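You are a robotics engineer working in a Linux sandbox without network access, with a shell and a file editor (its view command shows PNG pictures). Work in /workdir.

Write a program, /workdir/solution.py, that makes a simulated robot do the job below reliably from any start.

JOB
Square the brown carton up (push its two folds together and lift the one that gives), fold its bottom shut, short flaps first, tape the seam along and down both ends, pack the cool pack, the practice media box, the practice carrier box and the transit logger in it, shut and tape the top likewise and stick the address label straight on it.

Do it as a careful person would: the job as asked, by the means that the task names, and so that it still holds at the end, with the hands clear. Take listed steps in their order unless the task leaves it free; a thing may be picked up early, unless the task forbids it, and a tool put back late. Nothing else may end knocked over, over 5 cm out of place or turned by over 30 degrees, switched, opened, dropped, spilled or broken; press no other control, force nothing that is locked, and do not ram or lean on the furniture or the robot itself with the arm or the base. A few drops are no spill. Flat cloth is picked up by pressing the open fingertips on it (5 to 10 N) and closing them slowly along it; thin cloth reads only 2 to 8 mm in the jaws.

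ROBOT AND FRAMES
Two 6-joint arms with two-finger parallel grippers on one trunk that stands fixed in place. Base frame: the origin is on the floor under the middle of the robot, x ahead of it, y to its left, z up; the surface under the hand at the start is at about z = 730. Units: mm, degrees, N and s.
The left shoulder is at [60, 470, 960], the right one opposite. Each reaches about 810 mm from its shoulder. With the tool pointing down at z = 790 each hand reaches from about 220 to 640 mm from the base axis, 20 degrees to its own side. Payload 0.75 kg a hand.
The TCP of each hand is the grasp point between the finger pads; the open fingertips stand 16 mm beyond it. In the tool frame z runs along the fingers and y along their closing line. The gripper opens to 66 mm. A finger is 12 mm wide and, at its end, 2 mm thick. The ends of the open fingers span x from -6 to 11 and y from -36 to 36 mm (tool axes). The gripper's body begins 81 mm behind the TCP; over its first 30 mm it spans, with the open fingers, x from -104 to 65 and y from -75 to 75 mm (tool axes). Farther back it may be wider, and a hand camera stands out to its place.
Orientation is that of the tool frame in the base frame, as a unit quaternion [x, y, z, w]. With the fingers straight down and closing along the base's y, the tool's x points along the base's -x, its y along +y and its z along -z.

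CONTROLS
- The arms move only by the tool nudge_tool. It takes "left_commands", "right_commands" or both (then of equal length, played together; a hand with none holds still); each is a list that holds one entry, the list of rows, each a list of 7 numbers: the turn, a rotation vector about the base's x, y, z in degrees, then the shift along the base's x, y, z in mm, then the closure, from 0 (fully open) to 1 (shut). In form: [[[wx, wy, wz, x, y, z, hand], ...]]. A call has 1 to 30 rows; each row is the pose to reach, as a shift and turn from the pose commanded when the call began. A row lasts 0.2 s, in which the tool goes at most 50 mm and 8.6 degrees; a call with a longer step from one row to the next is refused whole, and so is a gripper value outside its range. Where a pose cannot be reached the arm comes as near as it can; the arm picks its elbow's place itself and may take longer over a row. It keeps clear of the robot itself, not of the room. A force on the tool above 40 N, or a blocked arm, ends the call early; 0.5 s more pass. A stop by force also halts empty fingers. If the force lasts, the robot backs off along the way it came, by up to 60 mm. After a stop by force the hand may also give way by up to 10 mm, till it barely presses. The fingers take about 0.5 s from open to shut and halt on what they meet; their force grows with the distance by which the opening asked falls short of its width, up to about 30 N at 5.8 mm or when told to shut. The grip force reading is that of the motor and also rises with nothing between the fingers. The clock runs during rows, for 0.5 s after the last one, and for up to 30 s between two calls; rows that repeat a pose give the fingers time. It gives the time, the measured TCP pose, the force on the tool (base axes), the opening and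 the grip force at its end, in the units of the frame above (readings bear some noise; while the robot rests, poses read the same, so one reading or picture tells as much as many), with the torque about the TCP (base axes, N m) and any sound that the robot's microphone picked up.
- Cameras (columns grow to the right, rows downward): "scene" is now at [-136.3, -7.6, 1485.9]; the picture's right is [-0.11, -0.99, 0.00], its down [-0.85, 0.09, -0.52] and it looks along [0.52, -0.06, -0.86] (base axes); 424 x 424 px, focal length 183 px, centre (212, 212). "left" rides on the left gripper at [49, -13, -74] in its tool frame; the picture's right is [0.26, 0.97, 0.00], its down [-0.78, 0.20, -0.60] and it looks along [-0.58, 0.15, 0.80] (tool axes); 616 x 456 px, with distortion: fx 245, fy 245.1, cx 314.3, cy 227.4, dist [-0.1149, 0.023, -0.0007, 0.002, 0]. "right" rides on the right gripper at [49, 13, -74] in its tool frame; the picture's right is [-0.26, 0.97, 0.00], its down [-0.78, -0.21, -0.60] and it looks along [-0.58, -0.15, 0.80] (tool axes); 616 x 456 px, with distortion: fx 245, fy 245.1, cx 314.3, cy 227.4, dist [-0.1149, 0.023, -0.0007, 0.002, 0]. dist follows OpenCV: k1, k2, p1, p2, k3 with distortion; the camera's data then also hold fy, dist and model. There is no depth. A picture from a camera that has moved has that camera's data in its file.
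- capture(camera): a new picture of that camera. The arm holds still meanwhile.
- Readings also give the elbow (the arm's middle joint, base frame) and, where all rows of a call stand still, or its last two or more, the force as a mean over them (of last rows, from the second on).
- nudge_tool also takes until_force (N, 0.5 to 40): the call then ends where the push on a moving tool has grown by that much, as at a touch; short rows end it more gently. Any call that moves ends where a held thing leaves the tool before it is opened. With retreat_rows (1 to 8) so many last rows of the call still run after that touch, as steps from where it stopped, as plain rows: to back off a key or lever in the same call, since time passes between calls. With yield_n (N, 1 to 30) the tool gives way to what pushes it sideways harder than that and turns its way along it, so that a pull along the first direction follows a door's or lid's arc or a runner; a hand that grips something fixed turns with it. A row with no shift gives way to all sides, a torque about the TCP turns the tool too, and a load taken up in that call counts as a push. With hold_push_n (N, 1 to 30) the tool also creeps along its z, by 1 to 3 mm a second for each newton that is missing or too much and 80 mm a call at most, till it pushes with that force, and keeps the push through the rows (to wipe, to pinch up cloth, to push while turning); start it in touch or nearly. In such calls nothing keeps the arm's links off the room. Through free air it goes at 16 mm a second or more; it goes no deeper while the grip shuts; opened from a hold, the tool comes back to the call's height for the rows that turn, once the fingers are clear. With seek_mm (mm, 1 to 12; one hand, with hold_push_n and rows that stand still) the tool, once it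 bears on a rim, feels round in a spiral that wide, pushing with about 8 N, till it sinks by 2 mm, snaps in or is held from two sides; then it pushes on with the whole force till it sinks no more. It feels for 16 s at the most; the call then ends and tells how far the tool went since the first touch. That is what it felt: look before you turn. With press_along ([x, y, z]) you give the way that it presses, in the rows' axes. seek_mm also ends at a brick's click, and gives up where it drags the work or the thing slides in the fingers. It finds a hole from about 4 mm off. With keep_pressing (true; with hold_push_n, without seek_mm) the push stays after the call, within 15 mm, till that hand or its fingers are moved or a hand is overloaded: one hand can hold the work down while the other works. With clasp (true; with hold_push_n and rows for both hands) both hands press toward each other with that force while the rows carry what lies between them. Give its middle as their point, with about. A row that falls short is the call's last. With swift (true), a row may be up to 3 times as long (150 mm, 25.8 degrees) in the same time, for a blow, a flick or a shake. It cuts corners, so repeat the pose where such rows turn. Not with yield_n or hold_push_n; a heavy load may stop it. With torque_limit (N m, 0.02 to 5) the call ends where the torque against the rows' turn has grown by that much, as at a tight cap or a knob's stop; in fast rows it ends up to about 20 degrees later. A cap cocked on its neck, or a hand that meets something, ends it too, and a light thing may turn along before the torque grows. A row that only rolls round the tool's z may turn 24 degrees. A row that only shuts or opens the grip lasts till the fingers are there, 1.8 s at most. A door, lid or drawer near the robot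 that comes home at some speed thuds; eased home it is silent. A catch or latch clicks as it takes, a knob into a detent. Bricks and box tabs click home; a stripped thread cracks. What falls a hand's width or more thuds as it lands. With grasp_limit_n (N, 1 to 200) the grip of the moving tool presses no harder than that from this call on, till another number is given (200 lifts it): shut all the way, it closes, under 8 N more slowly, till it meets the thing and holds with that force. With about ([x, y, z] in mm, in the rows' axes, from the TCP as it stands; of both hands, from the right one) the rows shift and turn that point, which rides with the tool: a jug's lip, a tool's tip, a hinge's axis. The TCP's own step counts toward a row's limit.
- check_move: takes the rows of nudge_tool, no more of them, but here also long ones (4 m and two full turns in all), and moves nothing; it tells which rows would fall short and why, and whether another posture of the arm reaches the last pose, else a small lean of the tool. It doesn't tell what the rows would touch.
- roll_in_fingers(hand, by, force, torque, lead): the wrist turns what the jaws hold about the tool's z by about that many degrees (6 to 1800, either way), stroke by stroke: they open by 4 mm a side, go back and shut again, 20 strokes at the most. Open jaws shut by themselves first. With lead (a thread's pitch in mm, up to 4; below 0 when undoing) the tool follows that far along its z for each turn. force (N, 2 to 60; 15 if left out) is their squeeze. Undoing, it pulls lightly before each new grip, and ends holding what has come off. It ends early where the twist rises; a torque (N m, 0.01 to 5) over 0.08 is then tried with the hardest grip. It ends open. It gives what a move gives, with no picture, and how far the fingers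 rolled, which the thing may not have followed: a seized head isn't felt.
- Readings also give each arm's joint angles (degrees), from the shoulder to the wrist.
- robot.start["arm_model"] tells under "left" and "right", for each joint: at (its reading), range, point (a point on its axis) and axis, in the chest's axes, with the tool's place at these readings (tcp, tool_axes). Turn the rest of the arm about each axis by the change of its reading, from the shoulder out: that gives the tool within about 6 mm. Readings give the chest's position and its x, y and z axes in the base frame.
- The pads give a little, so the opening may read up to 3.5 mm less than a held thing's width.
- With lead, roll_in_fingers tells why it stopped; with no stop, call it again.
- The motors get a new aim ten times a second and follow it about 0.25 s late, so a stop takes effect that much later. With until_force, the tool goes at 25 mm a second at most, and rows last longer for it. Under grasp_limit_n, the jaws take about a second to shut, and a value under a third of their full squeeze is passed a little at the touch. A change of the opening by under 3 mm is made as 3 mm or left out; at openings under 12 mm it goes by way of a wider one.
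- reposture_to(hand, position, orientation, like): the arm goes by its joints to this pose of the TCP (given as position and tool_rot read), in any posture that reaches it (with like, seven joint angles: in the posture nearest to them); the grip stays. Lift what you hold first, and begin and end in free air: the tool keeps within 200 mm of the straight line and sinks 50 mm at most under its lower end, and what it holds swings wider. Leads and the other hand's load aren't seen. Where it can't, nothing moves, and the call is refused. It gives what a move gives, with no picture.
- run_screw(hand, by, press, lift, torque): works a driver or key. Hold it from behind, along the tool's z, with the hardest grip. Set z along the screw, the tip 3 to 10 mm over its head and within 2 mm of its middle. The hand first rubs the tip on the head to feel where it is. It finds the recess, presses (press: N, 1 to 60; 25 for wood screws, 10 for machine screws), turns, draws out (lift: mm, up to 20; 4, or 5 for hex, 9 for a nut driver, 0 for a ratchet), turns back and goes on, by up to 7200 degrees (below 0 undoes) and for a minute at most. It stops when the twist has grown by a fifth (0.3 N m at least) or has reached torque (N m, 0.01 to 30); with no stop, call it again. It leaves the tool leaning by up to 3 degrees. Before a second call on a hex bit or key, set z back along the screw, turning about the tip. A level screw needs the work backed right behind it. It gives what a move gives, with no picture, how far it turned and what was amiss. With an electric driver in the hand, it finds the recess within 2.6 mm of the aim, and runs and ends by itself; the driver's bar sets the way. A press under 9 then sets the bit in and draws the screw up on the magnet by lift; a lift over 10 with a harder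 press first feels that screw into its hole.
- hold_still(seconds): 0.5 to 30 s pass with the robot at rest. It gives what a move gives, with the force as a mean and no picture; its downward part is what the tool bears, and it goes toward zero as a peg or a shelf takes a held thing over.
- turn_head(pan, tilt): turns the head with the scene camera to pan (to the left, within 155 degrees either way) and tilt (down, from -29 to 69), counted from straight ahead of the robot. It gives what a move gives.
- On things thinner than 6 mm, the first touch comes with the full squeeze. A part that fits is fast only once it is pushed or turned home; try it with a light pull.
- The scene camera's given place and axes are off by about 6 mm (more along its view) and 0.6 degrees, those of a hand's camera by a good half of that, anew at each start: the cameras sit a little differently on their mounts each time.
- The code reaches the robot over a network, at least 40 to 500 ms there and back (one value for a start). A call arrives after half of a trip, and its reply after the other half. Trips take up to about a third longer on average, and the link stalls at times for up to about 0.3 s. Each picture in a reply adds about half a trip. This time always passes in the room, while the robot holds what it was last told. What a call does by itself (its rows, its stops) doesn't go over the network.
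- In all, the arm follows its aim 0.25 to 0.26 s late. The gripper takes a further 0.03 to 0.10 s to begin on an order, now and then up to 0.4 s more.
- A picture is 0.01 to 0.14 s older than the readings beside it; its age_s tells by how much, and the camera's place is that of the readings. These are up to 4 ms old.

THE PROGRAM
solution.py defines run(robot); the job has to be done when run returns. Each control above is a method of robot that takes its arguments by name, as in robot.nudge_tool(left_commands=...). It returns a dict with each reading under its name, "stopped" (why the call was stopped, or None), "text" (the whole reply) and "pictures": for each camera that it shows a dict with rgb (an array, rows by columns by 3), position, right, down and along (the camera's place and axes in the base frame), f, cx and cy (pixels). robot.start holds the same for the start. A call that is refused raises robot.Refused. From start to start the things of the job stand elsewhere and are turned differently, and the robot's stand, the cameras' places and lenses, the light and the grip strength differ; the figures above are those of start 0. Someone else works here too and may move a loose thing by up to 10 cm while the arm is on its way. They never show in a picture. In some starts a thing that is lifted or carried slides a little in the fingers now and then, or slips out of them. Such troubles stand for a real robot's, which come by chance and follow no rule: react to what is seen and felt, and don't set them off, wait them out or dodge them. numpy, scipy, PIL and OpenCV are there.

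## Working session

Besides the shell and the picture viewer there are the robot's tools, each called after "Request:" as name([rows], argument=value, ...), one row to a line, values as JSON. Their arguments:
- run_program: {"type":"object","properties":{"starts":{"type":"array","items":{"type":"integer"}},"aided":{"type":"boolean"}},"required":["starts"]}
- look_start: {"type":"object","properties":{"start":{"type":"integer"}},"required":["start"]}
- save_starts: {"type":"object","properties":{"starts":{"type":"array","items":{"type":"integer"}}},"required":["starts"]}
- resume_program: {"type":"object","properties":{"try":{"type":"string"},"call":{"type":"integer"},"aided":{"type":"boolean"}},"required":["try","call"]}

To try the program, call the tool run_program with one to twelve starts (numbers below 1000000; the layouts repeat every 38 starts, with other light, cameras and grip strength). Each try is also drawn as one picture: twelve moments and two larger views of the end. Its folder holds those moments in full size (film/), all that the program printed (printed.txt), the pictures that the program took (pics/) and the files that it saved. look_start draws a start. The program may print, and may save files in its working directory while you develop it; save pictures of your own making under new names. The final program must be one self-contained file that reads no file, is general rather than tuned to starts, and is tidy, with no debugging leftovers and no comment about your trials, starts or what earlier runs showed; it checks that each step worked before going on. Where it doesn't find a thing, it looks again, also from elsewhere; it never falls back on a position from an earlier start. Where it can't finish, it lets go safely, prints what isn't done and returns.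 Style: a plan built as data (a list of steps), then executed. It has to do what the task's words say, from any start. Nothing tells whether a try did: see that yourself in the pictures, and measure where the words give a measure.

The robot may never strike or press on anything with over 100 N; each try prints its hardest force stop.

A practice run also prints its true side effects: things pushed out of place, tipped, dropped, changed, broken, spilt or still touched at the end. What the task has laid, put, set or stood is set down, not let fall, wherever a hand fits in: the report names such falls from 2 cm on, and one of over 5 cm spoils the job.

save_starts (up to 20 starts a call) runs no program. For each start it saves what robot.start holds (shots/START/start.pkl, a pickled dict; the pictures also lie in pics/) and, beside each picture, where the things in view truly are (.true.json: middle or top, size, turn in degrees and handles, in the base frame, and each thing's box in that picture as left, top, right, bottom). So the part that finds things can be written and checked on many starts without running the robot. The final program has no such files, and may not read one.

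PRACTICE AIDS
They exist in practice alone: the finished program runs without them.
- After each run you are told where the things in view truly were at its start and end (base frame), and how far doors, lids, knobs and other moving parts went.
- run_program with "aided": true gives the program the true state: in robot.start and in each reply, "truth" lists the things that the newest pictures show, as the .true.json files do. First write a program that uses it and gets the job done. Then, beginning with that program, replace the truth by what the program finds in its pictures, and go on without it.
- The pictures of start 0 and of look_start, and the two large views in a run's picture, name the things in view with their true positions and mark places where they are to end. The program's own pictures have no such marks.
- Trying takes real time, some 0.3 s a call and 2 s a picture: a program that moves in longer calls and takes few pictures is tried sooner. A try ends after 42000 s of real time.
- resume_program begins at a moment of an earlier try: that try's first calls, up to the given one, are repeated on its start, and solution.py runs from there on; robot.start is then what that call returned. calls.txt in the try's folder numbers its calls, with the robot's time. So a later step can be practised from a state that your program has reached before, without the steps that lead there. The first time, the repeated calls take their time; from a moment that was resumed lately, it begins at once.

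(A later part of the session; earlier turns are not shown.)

```bash
cd /workdir; c(){ sed -E 's/ r\[[^]]*\]e\[[^]]*\]//' | cut -c1-170; }; echo 190; sed -n '/^== 13/,$p' runs/117_start190/log.txt | head -24 | c; echo 199; sed -n '/^== 11/,$p' runs/117_start199/log.txt | head -22 | c; echo 119; sed -n '/^== 12/,/^== 13/p' runs/117_start119/log.txt | c
```

```text
190
== 13 pack the transit logger call 453 clock 630 08:02:45
454 634 t pick:1103 l[520 388 85]e[0 2 2]g58  
  find transit logger [514 383 206] T[514 382 27 9 0]
457 635 m pick:1103 l[516 386 38]e[-3 1 -2]g58  
  find transit logger [514 383 207] T[514 382 27 9 0]
460 636 s pick:1103 l[518 385 39]e[0 0 -1]g58b[1 3 -9 -2 5 4]  
461 638 m pick:1103 l[520 383 7]e[2 -2 0]g58b[1 3 -9 -2 5 4]  
  find transit logger [514 382 208] T[514 382 27 9 0]
465 640 s pick:1103 l[517 386 6]e[-2 1 -1]g58b[-3 -6 8 -4 0 0]  
466 642 m pick:1105 l[516 389 6]e[-3 4 -1]g39b[-3 -6 8 -4 0 0]  
467 644 m pick:1111 l[515 390 83]e[-3 5 0]g39b[-3 -6 8 -4 0 0]  
  STOP 468 stopped in row 6 (left hand): the held thing left the tool; the commanded pose is now the measured one
!! stopped in row 6 (left hand): the held thing left the tool
470 648 m let_go:2135 l[193 274 90]e[-6 -4 -5]g12  
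471 650 m let_go:2136 l[195 281 120]e[-7 -3 -7]g12  
472 652 m let_go:2137 l[198 307 143]e[-7 -2 -9]g12  
473 658 t let_go:2144 l[19 342 142]e[-6 -3 -5]  
  box [361 13 6 52] s4 [-11 -18 1 -3] 0.98 T[363 15 5 52] p-90 r0 s-3 fb90 lb89 bt-11 ft-18
477 664 t inspect:1451 l[-2 185 55]e[-2 0 -2]  
  box [361 14 5 52] s4 [-12 -17 0 -4] 0.97 T[363 15 5 52] p-90 r0 s-3 fb90 lb89 rb89 bt-11 ft-18
  box [361 14 5 52] s4 [-12 -17 0 -4] 0.97 T[363 15 5 52] p-90 r0 s-3 fb90 lb89 rb89 bt-11 ft-18
482 664 m pack:1177 l[-3 183 55]e[-2 0 -2]  
483 671 t pack:1177 l[76 236 170]e[0 0 0]  
486 674 t pack:1177 l[69 490 124]e[2 -2 0]  
199
== 11 pack the practice media box call 386 clock 547 08:01:09
387 551 t pick:1103 l[490 413 90]e[0 0 -2]  
  find practice media box [491 407 279] T[491 405 -81 19 0]
390 553 m pick:1103 l[492 414 50]e[2 -1 1]  
  find practice media box [491 405 279] T[491 405 -81 19 0]
393 554 s pick:1103 l[490 416 49]e[-1 0 0]  
394 556 m pick:1103 l[490 413 18]e[0 1 1]  
  find practice media box [491 405 279] T[491 405 -81 19 0]
396 556 s pick:1103 l[490 413 18]e[0 1 1]  
397 559 m pick:1105 l[490 413 17]e[0 1 0]g53  
398 560 m pick:1111 l[490 413 92]e[0 1 0]g53  
  STOP 399 stopped in row 7 (left hand): the held thing left the tool; the commanded pose is now the measured one
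!! stopped in row 7 (left hand): the held thing left the tool
401 565 m let_go:2135 l[172 202 91]e[1 0 0]g27  
402 566 m let_go:2136 l[171 215 121]e[4 2 1]g27  
403 568 m let_go:2137 l[172 240 154]e[3 2 1]g27  
404 574 t let_go:2144 l[28 364 149]e[4 2 2]  
  box [361 -1 5 52] s5 [-15 -15 0 -6] 0.98 T[360 -4 5 52] p-90 r0 s-2 lb89 bt-12 ft-17
408 581 t inspect:1451 l[0 184 54]e[0 -1 -3]  
  box [361 -5 5 52] s5 [-15 -15 -7 3] 0.98 T[360 -4 5 52] p-90 r0 s-2 lb89 rb89 bt-12 ft-17
  box [361 -5 5 52] s5 [-14 -14 -7 3] 0.98 T[360 -4 5 52] p-90 r0 s-2 lb89 rb89 bt-12 ft-17
413 581 m pack:1177 l[1 188 54]e[0 -1 -3]  
119
== 12 pack the practice carrier box call 415 clock 601 08:02:13
416 606 t pick:1103 l[455 392 85]e[0 0 0]g58  
  find practice carrier box [443 400 143] T[444 399 143 13 0]
419 608 m pick:1103 l[456 392 43]e[1 0 1]g58  
422 610 m pick:1103 l[456 393 86]e[0 1 1]g58  
423 612 t pick:1103 l[415 257 273]e[0 0 -1]  
  find practice carrier box [377 -16 340] T[401 454 143 13 0]
426 616 t pick:1103 l[408 -13 94]e[18 8 9]g57  
428 616 m pick:1103 l[408 -13 94]e[18 8 9]g57  
429 620 t pick:1103 l[413 256 272]e[-2 0 -1]  
  find practice carrier box [247 -18 101] T[401 454 143 13 0]
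432 624 t pick:1103 l[250 -38 101]e[0 -6 15]g56  
  find practice carrier box [251 -5 144] T[401 454 143 13 0]
434 624 m pick:1103 l[250 -38 101]e[0 -6 15]g56  
435 630 t pick:1103 l[240 4 87]e[0 1 2]g58  
  find practice carrier box [279 -62 354] T[401 454 143 13 0]
437 630 m pick:1103 l[240 4 87]e[0 1 2]g58  
438 632 t pick:1103 l[260 -53 83]e[-2 0 -2]g58  
  find practice carrier box [267 -57 352] T[401 454 143 13 0]
441 634 m pick:1103 l[243 -64 57]e[-11 -9 14]g58  
  find practice carrier box [255 -62 352] T[401 454 143 13 0]
!! something is in the hands' way
444 636 m let_go:2135 l[-118 -75 -48]e[1 -1 -1]  
445 638 m let_go:2136 l[-121 -77 -13]e[-1 1 1]  
446 640 m let_go:2137 l[-118 -52 70]e[0 1 -6]  
447 646 t let_go:2144 l[21 346 145]e[0 -1 -2]  
  box [271 -48 -12 52] s5 [-14 -14 0 3] 0.98 T[269 -48 -9 52] p-90 r-0 s-1 lb89 rb89 ft-51
451 653 t inspect:1451 l[-1 185 53]e[-1 0 -4]  
  box [271 -49 -8 52] s5 [-14 -30 -1 3] 0.96 T[269 -48 -9 52] p-90 r-0 s-1 lb89 rb89 bt-12 ft-51
  box [271 -49 -8 52] s5 [-14 -30 -1 3] 0.96 T[269 -48 -9 52] p-90 r-0 s-1 lb89 rb89 bt-12 ft-51
== 13 pack the transit logger call 455 clock 654 08:03:19
```

```bash
cd /workdir && sed -n 1,246p src/e_see.py
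```

```text
# ---------------------------------------------------------------- finding things in pictures

TINTS = {"brown": (4, 0.085), "pale orange": (4, 0.085), "orange": (0, 0.16), "yellow": (27, 0.14), "pale green": (97, 0.035),
         "green": (110, 0.13), "blue": (-179, 0.14), "shiny blue": (-179, 0.08)}  # hue, and the saturation from which it counts
BURNT = 246
# A part's faces show its cue, but for so many last ones, the holes. Print or blur may hide all but the share that is due.
Part = namedtuple("Part", "cue weight faces holes due", defaults=(0, 1.0))


def channels(view):
    """Red, green and blue relative to the table. Where brown or blue is burnt out, its likely colour is restored."""
    rgb = cv2.GaussianBlur(view.rgb.astype(np.float32), (0, 0), 0.6)
    (r, g, b), (burnt_r, burnt_g, burnt_b) = np.moveaxis(rgb / view.camera.white, 2, 0), np.moveaxis(rgb > BURNT, 2, 0)
    brown = burnt_r & (0.4 * g < b) & (b < 0.82 * g)
    g = np.where(brown & burnt_g, np.maximum(g, 1.5 * b), g)
    r = np.where(brown, np.maximum(r, 1.25 * g), r)
    b = np.where(burnt_b & (r < 0.7 * g), np.maximum(b, 1.45 * g), b)
    return np.float32([r, g, b])


def colours(view):
    """Hue, saturation and relative brightness of each pixel."""
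    if "colours" not in view.maps:
        r, g, b = channels(view)
        u, v, level = r - b, (2 * g - r - b) / 3 ** 0.5, np.maximum(np.maximum(r, g), b)
        light = float(np.percentile(level[::4, ::4], 88) * (1 + 0.6 * (view.rgb[::4, ::4] > BURNT).mean()))
        view.maps["colours"] = bearing(v, u), np.hypot(u, v) / (r + g + b + 0.02), level / light
    return view.maps["colours"]


def evidence(view, cue):
    """For each pixel: 1 where it shows the cue, -1 where it doesn't, 0 where it is too dark to tell."""
    if cue not in view.maps:
        hue, saturation, level = colours(view)
        lit, burnt = np.clip((level - 0.38) / 0.15, 0, 1), view.rgb > BURNT
        if cue == "light":
            shown = np.clip((level - 0.65) / 0.25, -1, 1)
        elif cue == "print":
            detail = cv2.morphologyEx(level, cv2.MORPH_BLACKHAT, np.ones((7, 7)))
            shown = np.clip(cv2.blur(detail, (7, 7)) / 0.04 - 1, np.where(burnt[..., 2], -0.1, -0.6), 1) * lit
        else:
            centre, half = TINTS[cue]
            if "orange" in cue:
                hue = np.where(burnt[..., 0], hue - np.clip(hue, 0, 30), hue)
            if "pale" in cue:
                lit = lit * ~burnt[..., 1]
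            kin = np.clip((max(24, 1.1 / half) - abs((hue - centre + 180) % 360 - 180)) / 10, 0, 1)
            shown = np.clip((saturation * kin - half) / min(half, 0.14), -1, 1)
            shown = shown * np.where(shown > 0, np.clip((level - 0.1) / 0.1, 0, 1), lit)
        doubtful = "orange" in cue and view.camera.white.max() > BURNT
        view.maps[cue] = np.float32(shown * (0.3 if doubtful else 1))
    return view.maps[cue]


def sample(values, view, points):
    """A picture's values where the view shows a grid of points."""
    pixels = view.project(points.reshape(-1, 3)).reshape(len(points), -1, 2)
    return cv2.remap(values, pixels.astype(np.float32), None, cv2.INTER_LINEAR)


def table_colour(view):
    """The colour of white: the table's or, if that is burnt out, that of the greys in the picture."""
    pixels = view.project(skin((280, -560, TABLE), (620, 420, TABLE), 10)).round().astype(int)
    pixels = pixels[((pixels >= 0) & (pixels < view.rgb.shape[1::-1])).all(1)]
    samples = view.rgb[pixels[:, 1], pixels[:, 0]].astype(float)
    white = np.median(samples[samples.min(1) >= np.percentile(samples.min(1), 70)], axis=0)
    if white.max() < BURNT:
        return white
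    greys = view.rgb[(view.rgb.max(2) < BURNT) & (view.rgb.min(2) > 30)].astype(float)
    return 300 * np.median(greys / greys.mean(1, keepdims=True), axis=0)


def outline(faces, pieces=4):
    """The faces with more points along their sides, so that they can bend with the lens."""
    shares = np.arange(pieces)[:, None] / pieces
    return (faces[:, :, None] * (1 - shares) + np.roll(faces, -1, 1)[:, :, None] * shares).reshape(len(faces), -1, 3)


class Window:
    """The evidence for a part in the region of one view where it may be."""

    def __init__(self, view, part, slack, size):
        self.view = view
        self.signs = [1] * (len(part.faces) - part.holes) + [-1] * part.holes
        points = part.faces.reshape(-1, 3)
        distance = np.linalg.norm(points - view.p, axis=1).mean()
        pixels = view.project((points[:, None] + corners((-slack, -slack, 0), (slack, slack, slack))).reshape(-1, 3))
        shape = view.rgb.shape[1::-1]
        self.low, high = (np.clip(edge, 0, shape).astype(int) for edge in (pixels.min(0), pixels.max(0) + 1))
        self.usable = (high - self.low).min() > 6 and (points.mean(0) - view.p) @ view.R[:, 2] > 20
        if self.usable:
            region = evidence(view, part.cue)[self.low[1]:high[1], self.low[0]:high[0]]
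            extent = np.maximum((high - self.low) * size // (high - self.low).max(), 2)
            self.evidence, self.zoom = cv2.resize(region, tuple(extent.tolist())), extent / (high - self.low)
            self.weight = part.weight * min(distance / view.K[0, 0], 1.6) ** 2 / self.zoom.prod()

    def cover(self, faces):
        pixels = (self.view.project(faces.reshape(-1, 3)) + 0.5 - self.low) * self.zoom - 0.5
        mask = np.zeros(self.evidence.shape, np.float32)
        for polygon, sign in zip((np.clip(pixels, -3000, 3000) * 16).astype(np.int32).reshape(len(faces), -1, 2), self.signs):
            cv2.fillPoly(mask, [polygon], sign, shift=4)
        return mask

    def score(self, faces):
        return self.weight * cv2.sumElems(self.cover(faces) * self.evidence)[0]


def fit(model, guess, steps, views, pull=0.0, size=260):
    """The parameters with which the model's parts cover their cues best, and the share of the worst one that agrees.

    The search starts with the given steps; pull is what a step away from the guess costs, in square mm.
    """
    guess, steps = vec(*guess), vec(*steps)
    windows = [[window for window in (Window(view, part, 15 + 3 * steps[0], size) for view in views) if window.usable]
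               for part in model(*guess)]

    def score(values):
        outlines = [outline(part.faces) for part in model(*values)]
        return (sum(window.score(faces) for faces, group in zip(outlines, windows) for window in group)
                - pull * abs((values - guess) / np.maximum(steps, 1e-9)).sum())

    best, top = guess, score(guess)
    for scale in (1, 0.5, 0.25, 0.12, 0.06):
        for _ in range(8):
            before = best
            for step in np.diag(steps * scale)[steps > 0]:
                for trial in (best + step, best - step):
                    value = score(trial)
                    if value > top:
                        best, top = trial, value
                        break
            if best is before:
                break
            value = score(2 * best - before)
            if value > top:
                best, top = 2 * best - before, value
    shares = []
    for part, group in zip(model(*best), windows):
        for sign in (1, -1)[:1 + bool(part.holes)]:
            votes = [sign * window.weight * window.evidence[window.cover(outline(part.faces)) == sign] for window in group]
            shares.append(sum(vote.clip(0).sum() for vote in votes) / (part.due * sum(abs(vote).sum() for vote in votes) + 40))
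    return best, min(shares)


def in_reach(x):
    return (210 < x) & (x < 675)


def search(thing, views):
    """The few places on the table where a thing's outline, seen from above, matches the views best."""
    cell = 4.0
    xs, ys = np.arange(140, 720, cell), np.arange(*thing.y_range, cell)
    grid = np.stack(np.meshgrid(xs, ys), -1).reshape(-1, 2)
    scores = np.ones((len(thing.yaws), 1)) * in_reach(grid[:, 0])
    for part in thing.parts:
        points = np.column_stack([grid, np.full(len(grid), TABLE + part.faces[..., 2].max())])
        plan = sum(sample(evidence(view, part.cue), view, points.reshape(len(ys), -1, 3)).clip(0) for view in views)
        half = int(np.linalg.norm(part.faces[..., :2], axis=2).max() / cell) + 1.5
        for score, yaw in zip(scores, thing.yaws):
            stamp = np.zeros((int(8 * half),) * 2, np.float32)
            for left, face in zip(range(len(part.faces), 0, -1), part.faces @ rot_z(yaw).T):
                cv2.fillPoly(stamp, [((face[:, :2] / cell + half) * 4).astype(np.int32)], 1 if left > part.holes else -1)
            stamp = cv2.resize(stamp, None, fx=0.25, fy=0.25, interpolation=cv2.INTER_AREA)
            match = cv2.filter2D(plan, -1, stamp / stamp.clip(0).sum(), borderType=cv2.BORDER_CONSTANT).ravel()
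            score *= (0.1 + match.clip(0)) ** (1 / len(thing.parts))
    enough = 0.6 * scores.max()
    for _ in range(5):
        turn, spot = np.unravel_index(scores.argmax(), scores.shape)
        if scores[turn, spot] >= enough:
            yield (*grid[spot], thing.yaws[turn])
        alike = cos_sin(np.subtract(thing.yaws, thing.yaws[turn]))[0] > 0
        scores[np.ix_(alike, np.linalg.norm(grid - grid[spot], axis=1) < 60)] = -np.inf


def locate(thing, views, last=None):
    """The place of a thing that lies on the table, or None. Where it was last seen has the benefit of the doubt."""
    def rated(guess, pull=0.0, credit=1.0):
        (x, y, yaw), agreement = fit(thing.model, guess, (5, 5, 5), views, pull, size=170)
        if last and np.hypot(x - last.x, y - last.y) > 150:
            credit = 0.8
        return credit * agreement * in_reach(x) * (thing in ITEMS or abs(yaw) < 75), Place(x, y, yaw)

    fits = [rated(guess) for guess in search(thing, views)] + ([rated(last[:3], 12, 1.15)] if last else [])
    if thing in ITEMS:
        lookalikes = (90, 0), (180, 0), (180, 0.75 * thing.width)  # across, the other way round, and that about its stripe
        fits += [rated((*place.world(Y * aside)[:2], place.yaw + turn))
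                 for place in filter(None, (max(fits)[1], last)) for turn, aside in lookalikes]
    agreement, place = max(fits)
    stayed = last and place.distance(last) < 10
    return place if agreement > thing.likeness * (0.7 if stayed else 1) else None


# ---------------------------------------------------------------- what the things look like

def rectangle(x0, x1, y0, y1, z):
    return np.array([[(x0, y0, z), (x1, y0, z), (x1, y1, z), (x0, y1, z)]], float)


def cuboid(x0, x1, y0, y1, z0, z1):
    low, high = rectangle(x0, x1, y0, y1, z0)[0], rectangle(x0, x1, y0, y1, z1)[0]
    return np.array([high, *([low[k - 1], low[k], high[k], high[k - 1]] for k in range(4))])


def disc(x, y, z, radius):
    c, s = cos_sin(np.arange(0, 360, 22.5))
    return np.column_stack([x + radius * c, y + radius * s, np.full(len(c), z)])[None]


class Thing:
    """A rigid thing on the table: its looks, its bulk (pairs of corners), and where and how turned to seek it."""

    likeness = 0.62

    def __init__(self, name, parts, bulk, y_range, yaws):
        self.name, self.parts, self.bulk, self.y_range, self.yaws = name, parts, bulk, y_range, yaws

    def model(self, *place):
        return [part._replace(faces=Place(*place).world(part.faces)) for part in self.parts]

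    def blocks(self, place):
        return [Block(place, low, high) for low, high in self.bulk]


class Item(Thing):
    """A thing to pack: a block of one tint, or with a printed white top that has a stripe along one side."""

    likeness = 0.36

    def __init__(self, name, length, width, height, tint, stripe=None):
        self.length, self.width, self.height = length, width, height
        x, y = length / 2, width / 2
        parts = [Part(tint, 1, cuboid(1 - x, x - 1, 1 - y, y - 1, 0, height - 1))]
        if stripe:
            parts = [Part(stripe, 0.7, rectangle(2 - x, x - 2, 0.54 * y, y - 2, height), due=0.45),
                     Part(tint, 0.5, np.vstack([parts[0].faces[::2], rectangle(2 - x, x - 2, 2 - y, 0.54 * y, height)]), 1),
                     Part("print", 0.3, rectangle(-0.7 * x, 0.7 * x, -0.6 * y, 0.3 * y, height))]
        super().__init__(name, parts, [((-x, -y, 0), (x, y, height))], (-60, 680), range(0, 360 if stripe else 180, 12))


COOL_PACK = Item("cool pack", 100, 54, 24, "blue")
MEDIA_BOX = Item("practice media box", 90, 54, 38, "pale green", "green")
CARRIER_BOX = Item("practice carrier box", 100, 40, 26, "pale orange", "orange")
LOGGER = Item("transit logger", 68, 40, 18, "yellow")
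ITEMS = COOL_PACK, MEDIA_BOX, CARRIER_BOX, LOGGER
```

```bash
cd /workdir && cat src/f_job.py
```

```text
# ---------------------------------------------------------------- what is known, and keeping it up to date

LEAFLET_ZONE = Block(ROOM, (665, -420, 0), (999, 330, 275))
CALIBRATION_POSTURES = (((55, 10, 60, 5, 80, 45), (50, -10, 60, -20, 85, 95)),
                        ((50, -10, 125, -40, 45, -20), (60, -5, 140, -95, 70, 45)),
                        ((35, 5, 70, 0, 65, -10), (55, 0, 130, -65, 60, 60)),
                        ((15, -20, 125, 45, 35, -10), (40, 15, 70, -20, 45, 55)),
                        ((-10, -20, 110, 70, 80, 15), (10, -15, 80, 0, 70, 25)),
                        ((-5, 5, 60, 55, 105, 20), (10, -25, 120, 55, 70, 20)))
LOOKOUTS = {"left": (((330, 380, 1080), (430, 280, 740)), ((400, 290, 1100), (470, 110, 740)), ((380, 520, 1060), (400, 450, 740))),
            "right": (((330, -470, 1080), (420, -440, 760)), ((400, -380, 1100), (450, -260, 740)), ((360, -620, 1060), (380, -580, 780)))}


class Job:
    """The robot, and where the things are."""

    def __init__(self, robot):
        self.rig = Rig(robot)
        self.places = {}
        self.box = None
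        self.held = {}  # for each arm that holds something, how to put it down again
        self.moved_aside = set()
        self.attempt = 0
        self.slant = 26.5  # at which the end walls of the half opened carton are thought to stand
        self.taped = False  # whether tape holds the upper flaps shut
        self.gun_fell = False
        self.heap = 0  # how much higher than planned things may lie in the carton
        self.flat_spot = self.folding_spot = self.table_edge = self.gun_home = self.gun = None

    def obstacles(self, but=None):
        blocks = [block for thing, place in self.places.items() if thing is not but for block in thing.blocks(place)]
        return [LEAFLET_ZONE, *blocks] + ([self.box.block()] if self.box else [])

    def travel(self, station, **pace):
        self.rig.travel(station, self.obstacles(), **pace)

    def park(self, *arms, lookout=0):
        poses = {arm: camera_at(arm, *np.array(LOOKOUTS[arm.name][lookout]), Y * arm.side) for arm in arms}
        self.travel({arm: pose.gripping(SHUT if arm in self.held else OPEN) for arm, pose in poses.items()})

    def find(self, thing, *arms, retreat=()):
        """Look for a thing from where the hands are and, if need be, from elsewhere."""
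        for lookout in (None, 1, 2, 0):
            if lookout == 1:
                self.rig.move(*retreat, speed=20)
            if lookout is not None:
                self.park(*arms, lookout=lookout)
            place = locate(thing, self.rig.look("scene", *arms), self.places.get(thing))
            if place:
                self.places[thing] = place
                return place
        raise Trouble(f"the {thing.name} is not to be seen")

    def see_box(self, **steps):
        box, agreement = self.box.fitted(self.rig.look("scene", *(arm for arm in self.rig.arms if arm not in self.held)), **steps)
        if agreement < 0.78:
            raise Trouble("the carton does not stand as it should")
        self.box = box
        return box

    def approach(self, thing, *stations, within=2.0, **steps):
        """Go up to a thing (None is the opened carton) by way of stations, each a function of the thing's place.

        The thing is looked at from each station. If it has been moved, the hands go back and begin anew.
        """
        for leeway in range(0, 15, 3):
            trail = []
            for station in stations:
                before = self.places[thing] if thing else self.box
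                poses = station(before)
                if trail:
                    self.rig.move(poses, speed=20 if len(trail) == 1 else 10)
                else:
                    self.travel(poses)
                now = self.find(thing, *poses, retreat=trail[::-1]) if thing else self.see_box(**steps)
                there = all(norm(arm.goal.p - pose.p) < 20 for arm, pose in poses.items())
                if not there or Place(*now[:3]).distance(Place(*before[:3])) > (12 if trail else 25) + leeway:
                    break
                if trail:
                    if any(arm.miss() > 12 for arm in poses):
                        raise Trouble("something is in the hands' way")
                    self.rig.settle(*poses, within=within, tries=2)
                trail.append(poses)
            else:
                return now
            if there:
                self.rig.move(*trail[::-1], speed=20)
        raise Trouble("things keep moving")


def survey(job):
    rig = job.rig
    views = rig.look(*rig.arms)
    for postures in CALIBRATION_POSTURES:
        rig.travel({arm: arm.pose(vec(*q), OPEN) for arm, q in zip(rig.arms, postures)}, [])
        views += rig.look(*rig.arms)
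    half_view = bearing(200, rig.robot.start["pictures"]["scene"]["f"])
    rig.read(rig.robot.turn_head(pan=-5, tilt=float(71 - half_view)))  # the lens resolves best near its edge
    job.park(*rig.arms)
    views += rig.look("scene", *rig.arms)
    if calibrate(list(rig.cameras.values()), views) > 0.6:
        raise Trouble("the cameras do not agree")
    for arm in rig.arms:
        arm.read(rig.reply)
        arm.start_afresh(OPEN)
    for view in views[-3:]:
        view.camera.white = table_colour(view)
    for thing, arm in [(FLAT, rig.left), (GUN, rig.right), (LABEL, rig.right), *((item, rig.left) for item in ITEMS)]:
        job.places[thing] = locate(thing, [view for view in views[-3:] if view.camera.arm in (arm, None)]) or job.find(thing, arm)
    choose_spots(job)


def choose_spots(job):
    job.gun_home = job.places[GUN]
    roll = job.gun_home.world(GUN_HUB)
    job.flat_spot = Place(390, max(roll[1] + 363, -45), 0)
    job.folding_spot = Place(365, max(job.flat_spot.y - 25, -40), 3)
    job.table_edge = max(job.places[item].y + item.width / 2 for item in ITEMS) + 35


# ---------------------------------------------------------------- handling the things to pack

Grasp = namedtuple("Grasp", "turn lean offset")  # about the vertical, about the closing line, and along the item


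def hand_on(item, place, grasp, roll=0.0):
    R = rot_y(roll) @ rot_x(-grasp.lean) @ rot_z(-90) @ DOWN
    point = (-FINGER * R[0, 2], grasp.offset, min(max(item.height, 22), 32))
    return place._replace(yaw=place.yaw + grasp.turn).pose(point, R, grip=closure(item.width + 18))


def easiest(job, item, choices):
    """Of pairs of place and grasp, the one that leaves the left hand most room: that room, the pair, the hand's pose."""
    arm, blocks, rated = job.rig.left, job.obstacles(but=item), []
    for (place, grasp), roll in itertools.product(choices, (0, 12, -12)):
        pose = hand_on(item, place, grasp, roll)
        points = hand_points(pose.grip) @ pose.R.T + pose.p
        reach = min(min(arm.margin(q), q[4] - 14) for q in (arm.joints(pose), arm.joints(pose.shifted(Z * 75)))) - 3
        room = min(8, reach, STAND_PLATE.gap(points) - 28, *(block.gap(points) + 3 for block in blocks))
        rated.append((room - 0.3 * abs(roll) - 0.05 * abs(grasp.lean) + 0.01 * reach, room, place, grasp, pose))
    return max(rated, key=lambda entry: entry[0])[1:]


def draw_apart(job, item, grasps):
    """If no finger would get between an item and its neighbour, draw it away with the fingertips on its top."""
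    rig, arm = job.rig, job.rig.left
    for other in [other for other in ITEMS if other in job.places and other is not item]:
        with contextlib.suppress(Trouble):
            job.find(other, arm)
    start, blocks = job.find(item, arm), job.obstacles(but=item)

    def room(place):
        flanks = place.world(skin((-30, -item.width / 2, 5), (30, item.width / 2, 5)))
        return min(16, *(min(block.gap(flanks), block.gap(footprint(item, place)) + 12) for block in blocks))

    def hand(place, lift=0.0, force=ZERO):
        pose = easiest(job, item, [(start, grasp) for grasp in grasps])[3]
        return {arm: place.tip(Z * (item.height + lift), place.R.T @ pose.R, force, closure(20))}

    shifts = [way * vec(*cos_sin(angle), 0) for way in (18, 28) for angle in range(0, 360, 30)]
    shift, end = max(((shift, Place(*start.world(shift)[:2], start.yaw)) for shift in shifts), key=lambda pair: room(pair[1]))
    if room(start) < min(9, room(end) - 4):
        job.travel(hand(start, 60))
        rig.move(hand(start, 15), speed=15)
        rig.move(hand(start, force=Z * -3), hand(end, force=unit(shift) - Z * 3), speed=5)
        rig.move(hand(end, 60), speed=15)
        job.places[item] = end


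def pick(job, item, grasps):
    """Take an item off the table with the left hand. Gives the grasp used."""
    rig, arm = job.rig, job.rig.left
    first = grasp = None

    def above(place):
        nonlocal first, grasp
        _, first, grasp, pose = easiest(job, item, [(place, choice) for choice in grasps])
        return {arm: pose.shifted(Z * 75)}

    def lower(by):
        return lambda place: {arm: easiest(job, item, [(place.aligned(first), grasp)])[3].shifted(Z * by)}

    if job.attempt:
        draw_apart(job, item, grasps)
    place = job.approach(item, above, lower(32), lower(0))
    pose = arm.goal
    rig.move({arm: pose.gripping(SHUT)}, hold=4, grasp_limit_n=10)
    check_hold(arm, item)
    del job.places[item]
    job.held[arm] = item, place, pose
    arm.carried = (place.world(corners(*item.bulk[0])) - pose.p) @ pose.R
    arm.load = (1.0, ZERO)
    rig.move({arm: arm.goal.shifted(Z * 75)}, speed=15)
    check_hold(arm, item)
    return grasp


def check_hold(arm, item):
    if not -6 < arm.gap - item.width < 4:
        raise Trouble(f"the {item.name} is not squarely in the fingers")


def set_down(job, arm, place, pose):
    """Lower what the hand holds onto its place from just above the pose, let go and rise."""
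    rig = job.rig
    rig.move({arm: pose.shifted(Z * 14).gripping(SHUT)}, speed=14)
    rig.settle(arm, tries=2)
    with contextlib.suppress(Overload):
        rig.move({arm: pose.gripping(SHUT)}, speed=5)
    job.places[job.held.pop(arm)[0]] = place
    arm.load, arm.carried = NO_LOAD
    rig.move({arm: arm.goal.gripping(pose.grip)}, hold=2, grasp_limit_n=200)
    rig.move({arm: pose.shifted(Z * 75)}, speed=18)


def footprint(item, place):
    return place.world(skin(*item.bulk[0], pitch=25))


def move_aside(job, item, keep_clear):
    """Put an item on a free and handy part of the table."""
    others = job.obstacles(but=item)

    def room(place):
        points = footprint(item, place)
        gaps = [min(block.gap(points) for block in others) - 18, min(block.gap(points) for block in keep_clear),
                job.table_edge - points[:, 1].max(), points[:, 0].min() - 270]
        return min(*gaps, 20) + 0.1 * min(gaps[0], 40) - 0.01 * abs(place.x - 420)

    spots = itertools.product(range(310, 571, 20), range(230, int(job.table_edge), 15), (0, 45, 90, 135))
    spots = sorted(itertools.starmap(Place, spots), key=room)[-4:]
    grasp = pick(job, item, [Grasp(turn, lean, 0) for turn in (90, -90) for lean in (0, 15, -15, 30, -30)])
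    _, spot, _, pose = easiest(job, item, [(spot._replace(yaw=spot.yaw + turn), grasp) for spot in spots for turn in (0, 180)])
    job.travel({job.rig.left: pose.shifted(Z * 65).gripping(SHUT)}, speed=30)
    check_hold(job.rig.left, item)
    set_down(job, job.rig.left, spot, pose)
    job.moved_aside.add(item)


def working_room(job):
    """Where the carton and the left hand need to be."""
    y = job.flat_spot.y
    return [Block(ROOM, (0, -300, -50), (540, max(y + 175, 200), 300)), Block(ROOM, (0, -300, 28), (500, y + 310, 300)),
            Block(ROOM, (305, -300, 16), (420, job.folding_spot.y + 275, 300))]


def clear_room(job):
    keep_clear = working_room(job) + [Block(place, (-135, -258, -50), (135, 120, 99)) for place in sliding_way(job)[1:]]
    for item in sorted(ITEMS, key=lambda item: -item.height):
        depth = -min(block.gap(footprint(item, job.places[item])) for block in keep_clear)
        if depth > (25 if item in job.moved_aside else 4):
            move_aside(job, item, keep_clear)


def pack(job, item, y, floor, lean, offset):
    """Put an item into the carton, y along it and floor above the table."""
    rig, arm = job.rig, job.rig.left
    grasps = [Grasp(turn, lean, offset) for turn in (90, -90)]
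    if job.attempt and (job.box.holds(job.places[item], 22) or job.box.holds(job.find(item, arm))):
        del job.places[item]
        job.heap = 14
        return
    floor += job.heap
    if easiest(job, item, [(job.places[item], grasp) for grasp in grasps])[0] < 0:
        move_aside(job, item, working_room(job)[:1])
    pick(job, item, grasps)

    def berth(box):
        return Place(*box.middle.world((0, y, 0))[:2], box.yaw, floor)

    def inside(box, lift=0.0, tip=0.0):
        pose = hand_on(item, berth(box), Grasp(0, lean + tip, offset))
        return pose.shifted(Z * lift).gripping(SHUT) if lift else pose

    over = 222 - floor
    box = job.approach(None, lambda box: {arm: inside(box, over, 12)}, near=8, far=8)
    check_hold(arm, item)
    rig.move({arm: inside(box, over - 45, 4)}, speed=20)
    rig.settle(arm)
    rig.move({arm: inside(box, 60)}, speed=20)
    pose = inside(box)
    set_down(job, arm, berth(box), pose)
    rig.move({arm: inside(box, over - 45, 4).gripping(pose.grip)}, {arm: inside(box, over, 12).gripping(pose.grip)})
    del job.places[item]
```

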